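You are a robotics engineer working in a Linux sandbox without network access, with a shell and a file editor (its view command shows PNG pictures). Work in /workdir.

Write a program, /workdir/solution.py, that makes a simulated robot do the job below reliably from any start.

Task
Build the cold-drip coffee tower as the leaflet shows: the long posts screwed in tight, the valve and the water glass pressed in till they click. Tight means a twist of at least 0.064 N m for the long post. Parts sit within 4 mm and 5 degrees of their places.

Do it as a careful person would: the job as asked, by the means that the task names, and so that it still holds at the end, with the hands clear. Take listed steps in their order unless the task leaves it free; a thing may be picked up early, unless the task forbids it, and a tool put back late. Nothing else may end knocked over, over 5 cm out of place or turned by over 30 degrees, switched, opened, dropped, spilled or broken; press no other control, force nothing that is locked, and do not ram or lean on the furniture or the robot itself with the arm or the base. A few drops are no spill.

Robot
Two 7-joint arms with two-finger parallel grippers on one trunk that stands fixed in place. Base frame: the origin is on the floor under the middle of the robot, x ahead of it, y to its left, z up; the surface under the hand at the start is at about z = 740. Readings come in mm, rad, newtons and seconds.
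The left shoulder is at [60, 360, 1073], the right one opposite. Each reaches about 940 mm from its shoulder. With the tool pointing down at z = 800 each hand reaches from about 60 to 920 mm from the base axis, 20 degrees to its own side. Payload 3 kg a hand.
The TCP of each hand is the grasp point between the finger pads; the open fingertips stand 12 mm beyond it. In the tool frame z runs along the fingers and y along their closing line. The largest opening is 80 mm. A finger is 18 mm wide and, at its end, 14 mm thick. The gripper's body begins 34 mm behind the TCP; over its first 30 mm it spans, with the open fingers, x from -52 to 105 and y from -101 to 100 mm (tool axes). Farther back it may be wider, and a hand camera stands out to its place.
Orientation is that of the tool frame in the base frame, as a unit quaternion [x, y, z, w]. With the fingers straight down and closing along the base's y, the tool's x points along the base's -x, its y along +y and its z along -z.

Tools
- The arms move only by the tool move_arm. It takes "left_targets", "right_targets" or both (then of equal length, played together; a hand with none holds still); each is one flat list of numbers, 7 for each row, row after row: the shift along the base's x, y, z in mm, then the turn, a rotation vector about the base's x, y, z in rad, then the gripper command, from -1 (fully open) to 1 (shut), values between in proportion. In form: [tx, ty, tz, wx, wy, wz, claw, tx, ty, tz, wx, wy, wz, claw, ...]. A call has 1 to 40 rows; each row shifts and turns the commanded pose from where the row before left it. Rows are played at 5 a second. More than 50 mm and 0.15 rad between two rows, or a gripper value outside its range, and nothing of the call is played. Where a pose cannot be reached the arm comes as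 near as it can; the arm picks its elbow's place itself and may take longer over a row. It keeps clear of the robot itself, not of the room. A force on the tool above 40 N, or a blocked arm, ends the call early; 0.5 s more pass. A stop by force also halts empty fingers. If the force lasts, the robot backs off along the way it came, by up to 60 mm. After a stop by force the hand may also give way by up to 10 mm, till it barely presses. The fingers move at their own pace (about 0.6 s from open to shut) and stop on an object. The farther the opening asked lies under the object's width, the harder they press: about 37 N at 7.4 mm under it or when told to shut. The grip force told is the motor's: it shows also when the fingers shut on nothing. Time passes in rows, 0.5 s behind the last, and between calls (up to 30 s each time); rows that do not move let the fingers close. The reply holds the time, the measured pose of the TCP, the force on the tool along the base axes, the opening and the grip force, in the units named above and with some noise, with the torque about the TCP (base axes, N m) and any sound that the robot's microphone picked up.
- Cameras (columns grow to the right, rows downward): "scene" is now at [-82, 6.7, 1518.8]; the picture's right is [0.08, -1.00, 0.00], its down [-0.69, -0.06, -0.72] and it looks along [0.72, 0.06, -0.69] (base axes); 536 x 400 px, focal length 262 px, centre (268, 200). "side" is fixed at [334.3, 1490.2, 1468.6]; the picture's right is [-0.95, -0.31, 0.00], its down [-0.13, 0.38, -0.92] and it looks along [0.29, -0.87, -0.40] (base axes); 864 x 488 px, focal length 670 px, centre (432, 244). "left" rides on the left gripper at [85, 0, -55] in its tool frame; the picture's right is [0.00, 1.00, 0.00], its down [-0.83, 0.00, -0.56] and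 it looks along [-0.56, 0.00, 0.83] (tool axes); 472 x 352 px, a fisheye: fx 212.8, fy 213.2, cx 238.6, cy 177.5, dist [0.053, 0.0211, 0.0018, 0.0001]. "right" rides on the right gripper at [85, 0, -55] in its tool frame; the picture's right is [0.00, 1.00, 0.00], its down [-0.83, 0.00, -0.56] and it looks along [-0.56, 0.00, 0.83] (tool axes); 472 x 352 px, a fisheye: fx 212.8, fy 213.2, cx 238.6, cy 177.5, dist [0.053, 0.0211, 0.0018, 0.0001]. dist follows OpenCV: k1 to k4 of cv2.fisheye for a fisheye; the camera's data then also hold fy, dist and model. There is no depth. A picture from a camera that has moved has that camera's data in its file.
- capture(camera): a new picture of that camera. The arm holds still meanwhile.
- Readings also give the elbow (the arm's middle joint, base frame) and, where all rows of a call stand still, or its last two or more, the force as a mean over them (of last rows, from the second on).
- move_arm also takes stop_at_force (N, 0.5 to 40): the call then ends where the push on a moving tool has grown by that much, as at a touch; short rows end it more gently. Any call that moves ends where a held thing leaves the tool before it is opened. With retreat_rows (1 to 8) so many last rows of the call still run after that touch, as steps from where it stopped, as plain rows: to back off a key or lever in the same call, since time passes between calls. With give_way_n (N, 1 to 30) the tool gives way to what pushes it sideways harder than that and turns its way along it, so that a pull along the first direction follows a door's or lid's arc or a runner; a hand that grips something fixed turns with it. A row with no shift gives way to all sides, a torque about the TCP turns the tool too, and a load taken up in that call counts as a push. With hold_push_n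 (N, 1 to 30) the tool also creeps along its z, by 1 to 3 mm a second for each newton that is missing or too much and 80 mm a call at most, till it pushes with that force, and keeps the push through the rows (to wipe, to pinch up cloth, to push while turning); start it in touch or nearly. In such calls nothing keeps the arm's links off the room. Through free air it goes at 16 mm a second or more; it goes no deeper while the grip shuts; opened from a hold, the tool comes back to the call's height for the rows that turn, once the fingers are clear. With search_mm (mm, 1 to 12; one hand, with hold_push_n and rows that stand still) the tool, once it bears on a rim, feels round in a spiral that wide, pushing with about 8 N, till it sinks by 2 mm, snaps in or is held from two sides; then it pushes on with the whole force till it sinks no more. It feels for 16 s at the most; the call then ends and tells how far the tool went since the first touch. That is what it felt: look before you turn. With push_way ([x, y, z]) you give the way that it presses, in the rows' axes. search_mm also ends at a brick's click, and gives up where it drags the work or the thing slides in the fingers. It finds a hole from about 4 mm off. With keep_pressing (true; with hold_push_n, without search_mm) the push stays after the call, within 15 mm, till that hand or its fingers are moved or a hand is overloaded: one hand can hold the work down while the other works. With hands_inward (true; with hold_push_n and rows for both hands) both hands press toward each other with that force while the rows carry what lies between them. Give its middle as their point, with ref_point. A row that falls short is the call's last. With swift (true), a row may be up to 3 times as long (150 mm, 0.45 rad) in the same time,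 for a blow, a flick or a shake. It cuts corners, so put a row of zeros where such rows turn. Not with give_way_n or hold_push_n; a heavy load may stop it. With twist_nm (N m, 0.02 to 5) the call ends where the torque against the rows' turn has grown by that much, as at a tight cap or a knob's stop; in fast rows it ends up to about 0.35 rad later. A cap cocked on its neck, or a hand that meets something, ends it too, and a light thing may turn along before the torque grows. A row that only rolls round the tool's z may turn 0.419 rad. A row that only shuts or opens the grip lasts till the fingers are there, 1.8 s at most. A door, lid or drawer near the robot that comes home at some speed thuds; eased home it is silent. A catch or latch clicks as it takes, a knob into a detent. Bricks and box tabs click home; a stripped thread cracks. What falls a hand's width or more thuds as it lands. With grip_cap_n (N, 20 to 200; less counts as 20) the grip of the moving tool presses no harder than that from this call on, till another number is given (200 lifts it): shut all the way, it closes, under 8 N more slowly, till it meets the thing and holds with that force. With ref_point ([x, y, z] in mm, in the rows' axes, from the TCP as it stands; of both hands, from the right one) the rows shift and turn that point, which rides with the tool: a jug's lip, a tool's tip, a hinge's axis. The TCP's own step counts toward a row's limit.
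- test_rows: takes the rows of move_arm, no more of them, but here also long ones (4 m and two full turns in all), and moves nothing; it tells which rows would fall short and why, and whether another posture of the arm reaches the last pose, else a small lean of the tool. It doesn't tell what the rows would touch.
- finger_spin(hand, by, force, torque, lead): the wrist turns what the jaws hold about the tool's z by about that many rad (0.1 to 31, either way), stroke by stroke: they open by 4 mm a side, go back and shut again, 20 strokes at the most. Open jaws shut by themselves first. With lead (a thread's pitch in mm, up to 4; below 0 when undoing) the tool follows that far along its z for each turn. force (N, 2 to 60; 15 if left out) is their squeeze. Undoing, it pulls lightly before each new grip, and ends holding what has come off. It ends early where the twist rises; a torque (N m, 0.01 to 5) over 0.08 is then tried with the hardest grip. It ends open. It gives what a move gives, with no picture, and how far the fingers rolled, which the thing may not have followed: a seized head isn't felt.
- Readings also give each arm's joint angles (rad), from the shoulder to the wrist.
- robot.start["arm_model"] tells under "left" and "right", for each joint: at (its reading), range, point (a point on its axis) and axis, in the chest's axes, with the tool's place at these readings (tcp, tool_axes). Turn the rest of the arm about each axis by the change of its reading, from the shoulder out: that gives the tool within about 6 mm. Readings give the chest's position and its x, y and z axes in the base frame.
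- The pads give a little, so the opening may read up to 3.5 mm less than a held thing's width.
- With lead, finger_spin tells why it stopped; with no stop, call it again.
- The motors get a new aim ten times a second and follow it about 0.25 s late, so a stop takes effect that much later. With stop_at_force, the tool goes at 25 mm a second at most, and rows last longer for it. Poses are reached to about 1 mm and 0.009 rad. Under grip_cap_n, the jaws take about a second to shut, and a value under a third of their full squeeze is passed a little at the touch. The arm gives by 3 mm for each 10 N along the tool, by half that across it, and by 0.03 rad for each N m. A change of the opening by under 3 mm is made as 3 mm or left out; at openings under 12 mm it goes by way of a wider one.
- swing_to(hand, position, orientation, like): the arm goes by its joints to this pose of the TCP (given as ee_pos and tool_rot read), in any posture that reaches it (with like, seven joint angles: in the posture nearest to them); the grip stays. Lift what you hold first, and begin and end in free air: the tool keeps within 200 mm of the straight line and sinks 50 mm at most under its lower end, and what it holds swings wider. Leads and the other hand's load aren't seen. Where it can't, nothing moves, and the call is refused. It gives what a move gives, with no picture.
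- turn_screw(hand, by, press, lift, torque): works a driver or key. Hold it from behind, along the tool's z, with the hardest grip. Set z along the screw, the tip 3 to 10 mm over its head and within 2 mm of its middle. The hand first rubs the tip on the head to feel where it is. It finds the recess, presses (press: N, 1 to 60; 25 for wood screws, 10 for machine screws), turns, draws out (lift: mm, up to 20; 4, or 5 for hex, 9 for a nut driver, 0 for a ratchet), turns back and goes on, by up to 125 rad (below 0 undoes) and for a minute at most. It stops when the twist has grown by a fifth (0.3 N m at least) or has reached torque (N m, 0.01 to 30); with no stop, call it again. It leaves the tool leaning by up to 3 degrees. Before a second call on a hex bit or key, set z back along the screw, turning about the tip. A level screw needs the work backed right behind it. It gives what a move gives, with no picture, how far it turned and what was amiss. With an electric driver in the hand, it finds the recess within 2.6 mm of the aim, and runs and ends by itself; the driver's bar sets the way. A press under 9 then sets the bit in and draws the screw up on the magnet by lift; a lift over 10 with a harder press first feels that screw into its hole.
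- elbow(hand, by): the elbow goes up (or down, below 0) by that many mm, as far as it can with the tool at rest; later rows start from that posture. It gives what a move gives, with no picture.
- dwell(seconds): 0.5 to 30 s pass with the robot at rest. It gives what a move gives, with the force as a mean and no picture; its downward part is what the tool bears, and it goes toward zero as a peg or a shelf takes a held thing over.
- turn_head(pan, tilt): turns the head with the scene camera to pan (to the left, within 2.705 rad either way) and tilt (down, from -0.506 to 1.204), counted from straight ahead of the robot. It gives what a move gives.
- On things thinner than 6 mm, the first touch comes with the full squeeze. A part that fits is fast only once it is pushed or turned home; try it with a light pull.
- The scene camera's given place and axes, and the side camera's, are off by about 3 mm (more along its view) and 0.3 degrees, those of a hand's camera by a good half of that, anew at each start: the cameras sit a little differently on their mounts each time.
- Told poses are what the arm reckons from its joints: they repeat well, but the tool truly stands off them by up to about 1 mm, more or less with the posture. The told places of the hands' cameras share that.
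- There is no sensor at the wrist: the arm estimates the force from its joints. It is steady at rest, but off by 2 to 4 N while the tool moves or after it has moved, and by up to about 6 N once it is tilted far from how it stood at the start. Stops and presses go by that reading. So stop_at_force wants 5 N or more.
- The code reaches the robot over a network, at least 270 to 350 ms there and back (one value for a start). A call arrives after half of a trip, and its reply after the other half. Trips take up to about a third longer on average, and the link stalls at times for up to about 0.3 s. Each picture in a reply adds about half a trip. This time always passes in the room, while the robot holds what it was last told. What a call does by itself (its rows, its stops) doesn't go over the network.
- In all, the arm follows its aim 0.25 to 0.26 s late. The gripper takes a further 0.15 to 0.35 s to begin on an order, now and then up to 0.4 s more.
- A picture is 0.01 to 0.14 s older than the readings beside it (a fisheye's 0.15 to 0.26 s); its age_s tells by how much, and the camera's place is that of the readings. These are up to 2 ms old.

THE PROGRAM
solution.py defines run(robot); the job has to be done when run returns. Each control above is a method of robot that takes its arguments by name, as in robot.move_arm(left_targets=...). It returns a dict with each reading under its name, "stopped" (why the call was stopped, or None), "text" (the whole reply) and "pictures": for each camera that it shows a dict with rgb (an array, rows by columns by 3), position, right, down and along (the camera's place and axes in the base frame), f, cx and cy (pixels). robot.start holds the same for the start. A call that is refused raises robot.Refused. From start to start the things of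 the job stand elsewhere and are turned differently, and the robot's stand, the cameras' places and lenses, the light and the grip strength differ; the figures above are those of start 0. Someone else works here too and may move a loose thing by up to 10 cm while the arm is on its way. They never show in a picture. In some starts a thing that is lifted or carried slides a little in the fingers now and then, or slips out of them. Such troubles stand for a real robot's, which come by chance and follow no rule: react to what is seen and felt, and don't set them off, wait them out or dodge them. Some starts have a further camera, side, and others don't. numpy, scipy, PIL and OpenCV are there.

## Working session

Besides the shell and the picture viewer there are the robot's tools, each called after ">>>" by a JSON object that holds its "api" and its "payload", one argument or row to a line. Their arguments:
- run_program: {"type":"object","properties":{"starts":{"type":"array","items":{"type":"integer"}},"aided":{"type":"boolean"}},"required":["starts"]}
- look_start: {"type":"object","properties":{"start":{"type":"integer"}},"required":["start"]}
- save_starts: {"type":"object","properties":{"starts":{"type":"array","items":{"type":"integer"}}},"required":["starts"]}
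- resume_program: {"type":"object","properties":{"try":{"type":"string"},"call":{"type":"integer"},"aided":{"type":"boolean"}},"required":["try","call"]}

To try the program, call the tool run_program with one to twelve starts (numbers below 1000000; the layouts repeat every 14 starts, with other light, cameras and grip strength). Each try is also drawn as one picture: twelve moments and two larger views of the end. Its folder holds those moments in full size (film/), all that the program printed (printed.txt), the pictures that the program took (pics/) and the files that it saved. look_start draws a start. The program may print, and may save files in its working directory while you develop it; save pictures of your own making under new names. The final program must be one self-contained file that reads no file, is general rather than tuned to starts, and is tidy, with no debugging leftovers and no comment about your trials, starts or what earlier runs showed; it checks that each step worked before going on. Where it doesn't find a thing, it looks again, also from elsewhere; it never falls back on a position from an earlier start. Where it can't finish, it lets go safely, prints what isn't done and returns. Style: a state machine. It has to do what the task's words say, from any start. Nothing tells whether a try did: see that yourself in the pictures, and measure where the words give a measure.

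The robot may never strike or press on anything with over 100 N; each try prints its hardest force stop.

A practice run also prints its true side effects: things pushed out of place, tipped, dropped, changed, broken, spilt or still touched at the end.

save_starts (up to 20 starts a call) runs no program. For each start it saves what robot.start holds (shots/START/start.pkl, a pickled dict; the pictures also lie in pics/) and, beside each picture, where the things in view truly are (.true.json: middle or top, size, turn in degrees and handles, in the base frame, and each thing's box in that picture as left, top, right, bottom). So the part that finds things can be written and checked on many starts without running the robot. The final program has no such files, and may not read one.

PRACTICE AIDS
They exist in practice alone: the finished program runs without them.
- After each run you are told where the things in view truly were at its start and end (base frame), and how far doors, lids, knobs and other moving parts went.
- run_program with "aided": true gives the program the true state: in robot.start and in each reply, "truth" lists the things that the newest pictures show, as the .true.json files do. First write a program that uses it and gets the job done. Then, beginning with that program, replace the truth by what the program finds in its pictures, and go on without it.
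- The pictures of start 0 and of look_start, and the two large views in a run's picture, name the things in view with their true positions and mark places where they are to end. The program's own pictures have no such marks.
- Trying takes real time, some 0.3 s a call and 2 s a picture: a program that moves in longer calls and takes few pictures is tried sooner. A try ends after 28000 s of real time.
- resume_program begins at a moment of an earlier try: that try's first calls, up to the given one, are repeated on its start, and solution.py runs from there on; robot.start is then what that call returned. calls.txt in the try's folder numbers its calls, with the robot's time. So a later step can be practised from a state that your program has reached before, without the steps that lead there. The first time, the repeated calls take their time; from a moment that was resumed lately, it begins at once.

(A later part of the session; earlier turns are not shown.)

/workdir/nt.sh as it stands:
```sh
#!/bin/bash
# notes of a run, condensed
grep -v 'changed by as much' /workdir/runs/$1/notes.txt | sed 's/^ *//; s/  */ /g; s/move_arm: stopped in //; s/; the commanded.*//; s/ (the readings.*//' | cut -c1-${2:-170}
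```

```bash
cd /workdir; ./nt.sh 016_start5 130 | sed -n '/screw long post 1/,/choose long post 1/p'; echo ...; ./nt.sh 016_start5 130 | sed -n '/insert short post 1/,$p' | grep -v '^follow\|^setting\|== \(lift\|carry\|choose\|check\|insert\)' | head -90
```

```text
105 252s == screw long post 1
[112] row 2 (left hand): the torque grew by the amount asked
stroke 0.08 0.08 [-0.09 0.23 111. ] 1.11 [-0.14, 0.05, 0.04]
stroke 4.40 4.48 [-0.79 0.03 110.3 ] -2.73 [-0.03, 0.05, 0.14]
stroke 4.18 8.67 [-0.09 0.23 110.3 ] -2.75 [-0.02, -0.09, 0.08]
[133] row 6 (left hand): the torque grew by the amount asked
stroke 1.49 10.16 [0.01 0.13 110.8 ] -0.23 [-0.1, 0.14, 0.24]
[143] row 7 (left hand): the torque grew by the amount asked
stroke 1.49 11.65 [-0.19 0.63 110.7 ] -0.06 [-0.07, 0.05, 0.18]
[150] row 3 (left hand): the torque grew by the amount asked
stroke 0.50 12.15 [-0.49 0.33 110.8 ] 0.87 [0.04, -0.1, 0.1]
[156] row 12 (left hand): the torque grew by the amount asked
stroke 2.96 15.11 [0.11 0.63 110.4 ] -1.38 [-0.1, -0.06, 0.17]
[163] row 3 (left hand): the torque grew by the amount asked
stroke 0.33 15.44 [0.01 -0.17 111.1 ] 0.95 [-0.21, 0.02, 0.21]
stroke 4.40 19.84 [1.01 0.43 110.5 ] -2.75 [-0.2, 0.02, 0.2]
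[179] row 3 (left hand): the torque grew by the amount asked
stroke 0.45 20.28 [0.81 0.13 111.1 ] 0.77 [0.01, -0.06, 0.05]
[189] row 3 (left hand): the torque grew by the amount asked
stroke 0.30 20.58 [0.41 0.63 111.7 ] 1.11 [-0.16, 0.14, 0.08]
stroke 2.36 22.93 [1.41 1.13 110.5 ] -0.81 [-0.11, 0.02, 0.09]
[202] row 3 (left hand): the torque grew by the amount asked
stroke 0.05 22.98 [0.41 0.23 111. ] 1.25 [-0.08, 0.0, 0.18]
205 408s == check long post 1
tower 0.81 0 [0.7 1.81 0.92] [-0.2 -0.09 -0.24]
check 0.47 [-0.47 -0.49 2. ] 0.31
TRUTH long post 1 [0.3 -0.4 1.1] 0 base [0.3 -1. -0. ] 0
206 408s == choose long post 1
...
load 0.59 [0.19 0.18 -0.09] 0.13 gap 14.10
tower 0.70 0 [0.68 0.19 1.03] [-0.19 -0.19 0.3 ]
load 0.50 [0.5 0. -0.08] 0.22 gap 14.10
tower 0.69 0 [0.25 -0.19 0.84] [-0.27 -0.29 0.05]
peck [0. 0.] [-0.42 -0.81 12.14] [-0.72 -0.31 -3.76] [1.2 0.9 0.8]
tower 0.70 0 [-0.15 -0.15 0.81] [-0.18 -0.26 0.21]
check 0.46 [-1.27 -0.67 -2.54] 0.38
TRUTH short post 1 [-0.5 -0. -6.3] 0 base [-0.2 0.4 -0. ] 0
plan short post 2 l c0.0 tilt0 phi-0 h59 seat
552 976s == grasp short post 2
gap 0.60 [-0.08 0.36 0.07] [1.68 1.42 0.34]
load 0.59 [-0. 0.11 -0.11] 0.12 gap 15.00
load 0.51 [0.19 0.07 -0.26] 0.09 gap 15.00
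tower 0.62 0 [-0.8 0.57 1.05] [0.07 0.12 -0.15]
load 0.60 [0.46 0.13 -0.16] 0.12 gap 15.00
tower 0.62 0 [0.11 -0.04 1.12] [0.04 0.07 0.13]
peck [0. 0.] [0.45 0.35 11.75] [0.34 -0.02 -3.05] [1.3 1.8 0.8]
tower 0.64 0 [-0.24 -0.5 1.3 ] [0.05 0. -0.51]
check 0.64 [-0.79 -0.18 -2.33] 0.05
TRUTH short post 2 [0.3 -0.6 -5.3] 0 base [0.7 0.4 -0. ] 0
plan short post 3 l c0.2 tilt14 phi-15 h59 seat
579 1021s == grasp short post 3
gap 0.30 [0.29 0.35 -0.09] [-0.18 0.87 -0.8 ]
load 0.52 [0.26 0.5 -0.07] 0.12 gap 14.70
load 0.54 [0.41 0.09 0.35] 0.13 gap 14.70
tower 0.64 0 [0.18 0.51 1.27] [0.06 0.12 0.21]
load 0.53 [0.49 0.03 -0.1 ] 0.13 gap 14.70
tower 0.63 0 [-0.21 -0.09 1.19] [0.05 0.18 -0.01]
peck [0. 0.] [-0.6 0. 12.18] [-0.17 -0.13 -3.22] [0.2 1.5 -0.3]
tower 0.65 0 [-0.12 -0.04 1.28] [0.04 0.1 -0.12]
check 0.56 [0.7 -0.89 -2.98] 1.30
TRUTH short post 3 [0.1 -0.7 -5.3] 0 base [0.9 0. -0. ] 0
plan top shelf r c0.7 tilt0 phi-0 h21 seat
605 1062s == grasp top shelf
gap -1.70 [-0.63 0. -0.34] [-0.03 -0.31 0.08]
load 0.64 [-0.1 0.14 -0.01] 0.07 gap 36.30
load 0.60 [-0.06 0.02 -0.13] 0.16 gap 36.30
tower 0.65 0 [-0.13 -0.27 -0.05] [0.2 -0.01 0.42]
load 0.59 [-0.02 -0.02 0.01] 0.00 gap 36.30
tower 0.67 0 [-0.03 0.17 -0.11] [0.25 -0.04 0.1 ]
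peck [0. 0.] [0.36 -0.1 16.01] [-0.11 -0.25 -3.39] [0.5 -0.3 -0.9]
tower 0.63 0 [0.48 0.04 -2.13] [0.35 0.12 -0.5 ]
check 0.68 [-0.69 -0.9 -5.73] 0.31
TRUTH top shelf [-0.4 -0.9 -4.9] 0 base [0.6 0.1 -0. ] 0
plan valve r c5.0 tilt20 phi-60 h56 seat
631 1112s == grasp valve
gap -1.10 [-0.32 0.09 -0.49] [-0.07 -1.23 0.69]
load 0.65 [-0.43 -0.15 0.75] 0.11 gap 28.50
load 0.53 [-0.34 0.04 0.18] 0.14 gap 28.50
tower 0.61 0 [0.03 -2.56 -6.16] [-0.19 -0.11 0.06]
load 0.54 [-0.13 0.01 0.13] 0.09 gap 28.50
tower 0.55 0 [-0.1 -0.3 -5.82] [-0.11 -0.12 -0.15]
peck [0. 0.] [-0.82 0.32 29.93] [-1.05 0.37 23.22] [0.2 0.5 -1.7]
[653] heard: snap
press [0.1 0.97 0.42] [-2. 1.1 22.6]
tower 0.49 0 [-0.71 1.29 1.2 ] [-0.04 0.15 0.01]
check 0.61 [0.98 -0.13 -4.35] 1.61
TRUTH valve [0.3 0.6 -4.9] 0 base [1.3 1.6 -0. ] 0
plan water glass r c1.7 tilt45 phi-45 h61 seat
657 1166s == grasp water glass
gap -1.60 [-0.03 -0.43 -0.64] [0.06 1.06 0.42]
load 0.63 [-0.25 0.34 0.75] 0.17 gap 56.40
load 0.55 [-0.41 -0.28 0.62] 0.06 gap 56.10
tower 0.71 0 [-0.95 -1.42 -6.18] [-0.34 0.27 -0.35]
supports [0.43 0.25 -0. ] 0.00
load 0.54 [-0.11 -0.04 0.48] 0.24 gap 56.10
tower 0.67 0 [-0.39 0.24 -5.64] [-0.29 0.27 -0.12]
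supports [0.34 0.12 -0. ] 0.00
peck [0. 0.] [0.1 0.09 13.26] [0.29 0.51 1.7 ] [0. -0.6 2. ]
[680] heard: snap
press [0.44 0.51 0.47] [-1.5 -2.1 19.9]
tower 0.69 0 [0.28 -0.14 -5.63] [-0.42 0.31 -0.22]
check 0.63 [0.33 1.06 -2.96] 2.90
TRUTH water glass [1.4 2. -5.4] 0 base [2.4 3. -0. ] 0
plan lid l c0.4 tilt1 phi-0 h24 seat
684 1218s == grasp lid
gap -1.00 [0.32 0.41 -0.52] [1.75 1.15 0.65]
load 0.31 [-0.19 0.33 0.03] 0.02 gap 15.00
held [0.56 0.6 0.67 0.35 0.51 0.29 0.24] [0.0, 0.6, 1.7, 5.5, 1.4, 8.9, 12.2]
load 0.67 [0.13 0.07 1.61] 2.84 gap 15.00
tower 0.75 0 [2.45 2.04 -5.12] [0.1 -0.1 1.09]
load 0.62 [0.02 0.02 -0.03] 0.07 gap 15.00
tower 0.78 0 [-0.01 0.1 -5.55] [0.12 -0.08 -0.44]
peck [0. 0.] [-0.28 0.18 8.39] [0.87 -0.33 -0.53] [-0.4 1.2 5. ]
tower 0.82 0 [0.07 0.49 -5.18] [0.21 -0.01 0.38]
check 0.60 [1.08 -0.85 -4.29] 0.87
TRUTH lid [0.9 -0.7 -5.7] 0 base [-0.1 0.3 -0. ] 0
709 1267s == inspect lid
!! The tower is built.
```

```bash
cd /workdir; ls; wc -l src/*; cat mk.sh rs.sh nt.sh; cat src/s0_base.py src/s1_shapes.py src/s2_scene.py
```

```text
dev
mk.sh
nt.sh
pics
rs.sh
runs
shots
solution.py
src
start0
v
   83 src/s0_base.py
  229 src/s1_shapes.py
   47 src/s2_scene.py
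  402 src/s3_vision.py
  183 src/s4_world.py
  160 src/s5_arm.py
  209 src/s6_plan.py
  149 src/s7_hand.py
  365 src/s8_job.py
 1827 total
#!/bin/bash
# mk.sh clean      -> clean solution.py
# mk.sh [dev/x.py] -> with harness (and that experiment)
cd /workdir
if [ "$1" = clean ]; then cat src/s*.py | grep -v '# DEBUG$' > solution.py; else cat src/s*.py dev/harness.py "$@" > solution.py; fi
python3 -m py_compile solution.py && rm -rf __pycache__ && wc -l solution.py
#!/bin/bash
# rs.sh folder call [index] [experiment.py]
cd /workdir; echo "RESUME = ('/workdir/runs/$1', $2, ${3:-0})" > v/resume.py; ./mk.sh v/resume.py $4
#!/bin/bash
# notes of a run, condensed
grep -v 'changed by as much' /workdir/runs/$1/notes.txt | sed 's/^ *//; s/  */ /g; s/move_arm: stopped in //; s/; the commanded.*//; s/ (the readings.*//' | cut -c1-${2:-170}
"""Builds the cold-drip coffee tower.

The hand cameras find the parts by fitting models of them to the pictures. A planner picks a grip that
suits both where a part lies and where it goes, and lays the part down in between if there is none.
A state machine takes the leaflet's steps in turn and checks each before the next. Units: mm, rad, N.
"""
import math
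from collections import Counter
from functools import cache, cached_property
from itertools import combinations, product
from typing import NamedTuple

import cv2
import numpy as np
from numpy.linalg import inv, norm
from scipy.spatial.transform import Rotation

# ---------------------------------------------------------------------------------------------- geometry

X, Y, Z = np.eye(3)


def unit(v):
    v = np.asarray(v, float)
    return v / np.maximum(norm(v, axis=-1, keepdims=True), 1e-12)


def mul(R, v):
    return (R @ np.asarray(v, float)[..., None])[..., 0]


def turn(axis, angle):
    """Rotation matrices about one unit axis, for an array of angles."""
    k = np.array([[0, -axis[2], axis[1]], [axis[2], 0, -axis[0]], [-axis[1], axis[0], 0]])
    angle = np.asarray(angle, float)[..., None, None]
    return np.eye(3) + np.sin(angle) * k + (1 - np.cos(angle)) * (k @ k)


def spin(rotvec):
    return Rotation.from_rotvec(rotvec).as_matrix()


def rotvec(R):
    return Rotation.from_matrix(R).as_rotvec()


def frame(p=(0, 0, 0), R=np.eye(3)):
    """4 x 4 poses from places and rotation matrices."""
    p, R = np.asarray(p, float), np.asarray(R, float)
    T = np.zeros(np.broadcast_shapes(p.shape[:-1], R.shape[:-2]) + (4, 4))
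    T[..., :3, :3], T[..., :3, 3], T[..., 3, 3] = R, p, 1
    return T


def place(T, points):
    """Points (n, 3) given in the frames T (..., 4, 4), as (..., n, 3)."""
    return np.asarray(points) @ T[..., :3, :3].swapaxes(-1, -2) + T[..., None, :3, 3]


def axes(z, towards=X):
    """Rotation matrices with this z axis and the x axis as near to `towards` as it can be."""
    z = unit(z)
    y = unit(np.cross(z, np.asarray(towards, float) + [0, 1e-5, 2e-5]))
    return np.stack([np.cross(y, z), y, np.broadcast_to(z, y.shape)], -1)


def grid(*ranges):
    return np.stack(np.meshgrid(*ranges, indexing='ij'), -1).reshape(-1, len(ranges))


def span(low, high, step):
    return np.linspace(low, high, max(1, math.ceil(abs(high - low) / step - 1e-9)) + 1)


def angle_between(u, v):
    return np.arccos(np.clip((unit(u) * unit(v)).sum(-1), -1, 1))


def angle_about(axis, u, v):
    """The turn about an axis that takes u towards v."""
    return np.arctan2(np.cross(u, v) @ axis, (u * v).sum(-1) - (u @ axis) * (v @ axis))


# ------------------------------------------------------------------------------------------------ shapes

WOOD, BIRCH, WALNUT, BRASS, GLASS, STEEL, WHITE, BLACK, FLOOR, CLOTH, GROUNDS, HOLE = range(12)
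FAMILY = np.array([WOOD, BIRCH, WALNUT, BRASS, GLASS, GLASS, GLASS, BLACK, FLOOR, CLOTH, BLACK, BLACK])


class Round:
    """A solid of revolution about z. Its profile runs outward, up and inward through corners
    (radius, height, material of the face that follows)."""
    CELL, MARGIN = 0.5, 30

    def __init__(self, *profile):
        self.a = np.array(profile, float)[:, :2]
        self.b = np.roll(self.a, -1, 0)
        self.material = np.array([corner[2] for corner in profile])
        self.normal = unit((self.b - self.a)[:, ::-1] * [1, -1])
        self.faces = np.flatnonzero(self.a[:, 0] + self.b[:, 0] > 0)
        self.low, self.high = np.array([0, self.a[:, 1].min() - self.MARGIN]), self.a.max(0) + self.MARGIN

    @cached_property
    def table(self):
        """Signed distance and nearest material over a grid of radius and height."""
        ranges = [np.arange(low, high + self.CELL, self.CELL) for low, high in zip(self.low, self.high)]
        q = grid(*ranges)[:, None] + 1e-4
        a, d = self.a[self.faces], (self.b - self.a)[self.faces]
        t = np.clip(((q - a) * d).sum(-1) / (d * d).sum(-1), 0, 1)
        gap = norm(q - a - t[..., None] * d, axis=-1)
        t = (q[..., 1] - a[:, 1]) / (d[:, 1] + 1e-9)
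        inside = ((t > 0) & (t < 1) & (a[:, 0] + t * d[:, 0] > q[..., 0])).sum(1) % 2
        size = [len(r) for r in ranges]
        return (gap.min(1) * (1 - 2 * inside)).reshape(size), self.material[self.faces][gap.argmin(1)].reshape(size)

    def probe(self, P):
        """Signed distance and nearest material at the points P."""
        r, z = np.hypot(P[..., 0], P[..., 1]), P[..., 2]
        near_r, near_z = np.minimum(r, self.high[0]), np.clip(z, self.low[1], self.high[1])
        cell = (near_r / self.CELL + 0.5).astype(int), ((near_z - self.low[1]) / self.CELL + 0.5).astype(int)
        return self.table[0][cell] + np.hypot(r - near_r, z - near_z), self.table[1][cell]

    def surface(self, step):
        rings = []
        for a, b in zip(self.a[self.faces], self.b[self.faces]):
            for t in span(0, 1, step / norm(b - a))[:-1]:
                r, z = a + t * (b - a)
                angle = span(0, 2 * np.pi, min(step / max(r, 0.1), 1))[:-1]
                rings.append(np.c_[r * np.cos(angle), r * np.sin(angle), np.full(len(angle), z)])
        return np.concatenate(rings)

    def edges(self, eye, step):
        """Outlines and borders of materials seen from eye, as rows of point, tangent, outward way, material."""
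        rows, aside, bearing = [], math.hypot(eye[0], eye[1]), math.atan2(eye[1], eye[0])

        def radial(angle, r, z):
            return np.stack(np.broadcast_arrays(r * np.cos(angle), r * np.sin(angle), z), -1)

        for i in self.faces:
            (r, z), (nr, nz), along = self.a[i], self.normal[i], self.b[i] - self.a[i]
            if r > 0:
                angle = bearing + span(0, 2 * np.pi, min(step / r, 0.5))[:-1]
                P, before, after = radial(angle, r, z), radial(angle, *self.normal[i - 1]), radial(angle, nr, nz)
                sees_before, sees_after = (((eye - P) * n).sum(1) > 0 for n in (before, after))
                convex = self.normal[i - 1] @ along < -1e-6
                outline = (sees_before != sees_after) & convex
                border = sees_before & sees_after & (self.material[i - 1] != self.material[i])
                way = np.where(outline[:, None], before + after, radial(angle, *along))
                material = np.where(sees_before, self.material[i - 1], self.material[i])
                rows.append(np.c_[P, radial(angle + np.pi / 2, 1, 0), way, material][outline | border])
            cos = (nr * r - nz * (eye[2] - z)) / (nr * aside) if nr > 0.01 and aside > 0 else 2
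            if abs(cos) < 1:
                count = max(1, round(norm(along) / step))
                t = (np.arange(count) + 0.5) / count
                for angle in bearing + math.acos(cos) * np.array([-1, 1]):
                    same = np.r_[radial(angle, *along), radial(angle, nr, nz), self.material[i]]
                    rows.append(np.c_[radial(angle, r + t * along[0], z + t * along[1]), np.tile(same, (count, 1))])
        return np.concatenate(rows)


class Block:
    """A box between two corners. Only the rim of its top face is looked for."""

    def __init__(self, low, high, material=BLACK):
        self.low, self.high, self.material = np.array(low, float), np.array(high, float), material

    def probe(self, P):
        q = np.abs(P - (self.low + self.high) / 2) - (self.high - self.low) / 2
        return norm(np.maximum(q, 0), axis=-1) + np.minimum(q.max(-1), 0), np.full(q.shape[:-1], self.material)

    def surface(self, step):
        ranges = [span(low, high, step) for low, high in zip(self.low, self.high)]
        return np.concatenate([grid(*[r[[0, -1]] if i == k else r for i, r in enumerate(ranges)]) for k in range(3)])

    def edges(self, eye, step):
        (x0, y0, _), (x1, y1, z) = self.low, self.high
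        corners, rows = np.array([[x0, y0, z], [x1, y0, z], [x1, y1, z], [x0, y1, z]]), []
        for a, b in zip(corners, np.roll(corners, -1, 0)):
            t = span(0, 1, 2 * step / norm(b - a))[1:-1, None]
            same = np.r_[b - a, np.cross(unit(b - a), Z), self.material]
            rows.append(np.c_[a + t * (b - a), np.tile(same, (len(t), 1))])
        return np.concatenate(rows)


class Model:
    """A rigid body: a main solid and further ones at offsets. Its origin is the middle of its foot."""

    def __init__(self, main, *others):
        self.pieces = [(main, np.zeros(3))] + [(solid, np.array(at, float)) for solid, at in others]
        self.rounds = [piece for piece in self.pieces if isinstance(piece[0], Round)]
        self.skins, self.templates = {}, {}
        points = self.surface(12)
        self.middle = (points.min(0) + points.max(0)) / 2 * (Z if isinstance(main, Round) else 1)
        self.radius = norm(points - self.middle, axis=1).max()

    def distance(self, P, pieces=None):
        return np.min([solid.probe(P - at)[0] for solid, at in pieces or self.pieces], 0)

    def material(self, P):
        gaps, materials = zip(*(solid.probe(P - at) for solid, at in self.pieces))
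        return np.choose(np.argmin(gaps, 0), materials)

    def surface(self, step):
        if step not in self.skins:
            self.skins[step] = np.concatenate([solid.surface(step) + at for solid, at in self.pieces])
        return self.skins[step]

    def edges(self, eye, step):
        """Points, tangents, outward ways and inner materials of the edges that the body doesn't hide itself."""
        rows = np.concatenate([solid.edges(eye - at, step) + np.r_[at, [0] * 7] for solid, at in self.pieces])
        P, tangent = rows[:, :3], unit(rows[:, 3:6])
        back = unit(eye - P)
        out = unit(np.cross(tangent, back))
        out *= np.sign((out * rows[:, 6:9]).sum(1))[:, None]
        ray = (P + 0.8 * out)[:, None] + np.geomspace(2.5, min(2 * self.radius, 150), 24)[:, None] * back[:, None]
        seen = self.distance(ray).min(1) > -0.3
        return P[seen], tangent[seen], out[seen], rows[seen, 9].astype(int)

    def template(self, degrees):
        """How the main solid looks from this far off its axis, on the side of x: points about the middle
        and their materials, first within the outline and then as many just outside it."""
        if degrees not in self.templates:
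            solid, cell, count = self.pieces[0][0], max(self.radius / 28, 1), 90
            view = turn(Y, math.radians(degrees))
            ticks, depths = np.arange(-36, 37) * cell, span(self.radius, -self.radius, 1)
            P = (grid(ticks, ticks, depths) @ view.T).reshape(len(ticks) ** 2, -1, 3)
            gap, material = solid.probe(P + self.middle)
            hit, nearest = gap.min(1) < 0.2, gap.min(1)
            first = np.arange(len(P)), np.where(hit, (gap < 0.2).argmax(1), gap.argmin(1))
            rng = np.random.default_rng(0)
            shown = material[first][hit]
            rarity = np.bincount(shown)[shown] ** -0.4
            inner = rng.choice(np.flatnonzero(hit), count, p=rarity / rarity.sum())
            outer = rng.choice(np.flatnonzero((nearest > cell) & (nearest < 3 * cell + 3)), count)
            chosen = np.r_[inner, outer]
            self.templates[degrees] = P[first][chosen], material[first][chosen]
        return self.templates[degrees]


def ring(outer, inner, height, material):
    return Round((inner, 0, material), (outer, 0, material), (outer, height, material), (inner, height, HOLE))


def holder(outer, inner, height):
    return Round((0, -1, WOOD), (outer, -1, WOOD), (outer, height, WOOD), (inner, height, HOLE), (inner, 0.5, HOLE),
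                 (0, 0.5, HOLE))


def spot(radius):
    """The dark mouth of a hole."""
    return Round((0, -0.2, HOLE), (radius, -0.2, HOLE), (radius, 0, HOLE), (0, 0, HOLE))


def circle_of_three(z, start=0.0):
    return [np.array([62 * math.cos(a), 62 * math.sin(a), z]) for a in start + np.arange(3) * 2 * np.pi / 3]


def post(stud_radius, stud, length):
    return Model(Round((0, 0, STEEL), (stud_radius, 0, STEEL), (stud_radius, stud, BRASS), (7.2, stud, BRASS),
                       (7.2, length - 13.4, BRASS), (3.35, length - 13.4, STEEL), (3.35, length - 3, STEEL),
                       (2.1, length, STEEL), (0, length, STEEL)))


BASE = Model(Round((0, 0, WALNUT), (80, 0, WALNUT), (80, 18.1, WALNUT), (30.2, 18.1, HOLE), (30.2, 11.2, WOOD),
                   (0, 11.2, WOOD)), *[(spot(4.95), at) for at in circle_of_three(18.1)])
CUP_SHELF = Model(ring(75.7, 26.05, 11.2, WALNUT), *[(spot(3.9), at) for at in circle_of_three(11.2)],
                  *[(ring(9.9, 4.7, 10.6, BRASS), at) for at in circle_of_three(11.2, np.pi / 3)])
TOP_SHELF = Model(Round((8.7, 0, WALNUT), (75.7, 0, WALNUT), (75.7, 11.2, WALNUT), (19, 11.2, BRASS), (19, 24.1, BRASS),
                        (8.7, 24.1, HOLE)), *[(spot(4), at) for at in circle_of_three(11.2)])
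LONG_POST, SHORT_POST = post(5, 11.2, 136), post(4, 10, 88)
FLASK = Model(Round((0, 0, GLASS), (26, 0, GLASS), (29, 2.5, GLASS), (29, 28.9, WHITE), (29, 37.5, GLASS),
                    (29, 44.3, GLASS), (19.8, 59, GLASS), (19.8, 72.1, GLASS), (17.1, 72.1, GLASS), (17.1, 59, GLASS),
                    (26.5, 44, GLASS), (26.5, 4, GLASS), (0, 4, GLASS)))
CUP = Model(Round((0, 0, GLASS), (4.1, 0, GLASS), (4.3, 9, GLASS), (25, 20.6, GLASS), (25, 46.1, GLASS),
                  (29.4, 46.1, GLASS), (29.4, 50.1, GLASS), (25, 50.1, GLASS), (25, 66, GLASS), (22.3, 66, GLASS),
                  (22.3, 49.2, GROUNDS), (0, 49.2, GROUNDS)))
SCREEN = Model(Round((0, 0, STEEL), (20.4, 0, STEEL), (20.4, 2.8, STEEL), (3, 2.8, STEEL), (3, 19.3, STEEL),
                     (6.45, 19.3, STEEL), (6.45, 34, STEEL), (0, 34, STEEL)))
VALVE = Model(Round((0, 0, STEEL), (1.7, 0, STEEL), (2.5, 10, STEEL), (8.3, 15.5, STEEL), (8.3, 40, BLACK),
                    (14.8, 40, BLACK), (14.8, 55.8, BLACK), (5.8, 55.8, BLACK), (5.8, 44, BLACK), (0, 44, BLACK)))
WATER_GLASS = Model(Round((0, 0, BRASS), (3.7, 0, BRASS), (5.6, 3, BRASS), (5.6, 10.9, GLASS), (24, 19.7, GLASS),
                          (29, 32.4, GLASS), (29, 79, GLASS), (26.5, 79, GLASS), (26.5, 33, GLASS), (22, 22, GLASS),
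                          (0, 14, GLASS)))
LID = Model(Round((0, 0, WALNUT), (23.8, 0, WALNUT), (23.8, 6.7, WALNUT), (29.4, 6.7, WALNUT), (29.4, 11.2, WALNUT),
                  (8, 14.2, BRASS), (8, 29, BRASS), (0, 29, BRASS)))


class Thing:
    """A model at a pose."""

    def __init__(self, name, model, T=None):
        self.name, self.model, self.T = name, model, T

    @cached_property
    def middle(self):
        return place(self.T, [self.model.middle])[0]

    @cached_property
    def top(self):
        return place(self.T, self.model.surface(12))[:, 2].max()

    @property
    def axis(self):
        return self.T[:3, 2]

    def at(self, T):
        return Thing(self.name, self.model, T)

    def distance(self, P):
        return self.model.distance((P - self.T[:3, 3]) @ self.T[:3, :3])


TABLE_Z = 740.0
TABLE = Model(Block((0, -596, -40), (700, 596, 0), WOOD))
LEAFLET, LEAFLET_LEAN = Model(Block((0, -207, -6), (303, 207, 0), WHITE)), turn(Y, math.radians(-61))
POST_SEATS = {LONG_POST: [(-80, y, 11.5) for y in (-15, 45, 105)], SHORT_POST: [(x, -90, 11.5) for x in (-12, 43, 98)]}
POST_BOARD = Model(Block((-140, -135, 0), (140, 135, 10), BIRCH),
                   *[(holder(12, 5.5, 12.5), (x, y, 10)) for seats in POST_SEATS.values() for x, y, _ in seats])
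GLASS_BOARD = Model(Block((-140, -135, 0), (140, 135, 10), BIRCH), (holder(33.3, 25.8, 48.2), (-90, 5, 10)),
                    (holder(15.5, 8.5, 40), (-10, 97, 10)), (holder(12.4, 6.2, 12.7), (85, 90, 10)))
SHELF_SEATS = {CUP_SHELF: (40, 49, 22), TOP_SHELF: (55, -47, 22)}

LONG_POSTS, SHORT_POSTS = ([f'{kind} post {k}' for k in (1, 2, 3)] for kind in ('long', 'short'))
THREAD, PITCH, TIGHT = 5.0, 1.25, 0.08


class Step(NamedTuple):
    """A part's seat in the frame of the base, the parts that take it, how deep it goes into them, how far off it
    may be and still go in, and whether it has to be pressed till it clicks."""
    seat: np.ndarray
    supports: list
    depth: float
    play: float
    clicks: bool = False


STEPS = {'flask': Step(frame(11.2 * Z), ['base'], 7, 2),
         **{name: Step(frame(at), ['base'], 11.2, 0.6) for name, at in zip(LONG_POSTS, circle_of_three(6.9))},
         'cup shelf': Step(frame(129.5 * Z), LONG_POSTS, 13.4, 1.3),
         'grounds cup': Step(frame(94.6 * Z), ['cup shelf'], 30, 2),
         'drip screen': Step(frame(143.8 * Z), ['grounds cup'], 17, 1.6),
         **{name: Step(frame(at), ['cup shelf'], 10, 0.7) for name, at in zip(SHORT_POSTS, circle_of_three(141.3, np.pi / 3))},
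         'top shelf': Step(frame(215.9 * Z, turn(Z, np.pi / 3)), SHORT_POSTS, 13.4, 1.3),
         'valve': Step(frame(200 * Z), ['top shelf'], 28, 2, clicks=True),
         'water glass': Step(frame(244.9 * Z), ['valve'], 11, 1.5, clicks=True),
         'lid': Step(frame(317.2 * Z), ['water glass'], 6.7, 2)}

# The hand, in the tool's frame.
FULL_GAP = 80.0


def hand_blocks(gap):
    blocks = [Block((-21, -102, -112), (21, 102, -34)), Block((-52, -17, -79), (-20, 17, -42))]
    for inner, outer, low, high in ((0, 14, -5, 12), (1, 21, -14, -5), (4, 27, -34, -14)):
        blocks += [Block((-9, gap / 2 + inner, low), (9, gap / 2 + outer, high)),
                   Block((-9, -gap / 2 - outer, low), (9, -gap / 2 - inner, high))]
    return blocks
```

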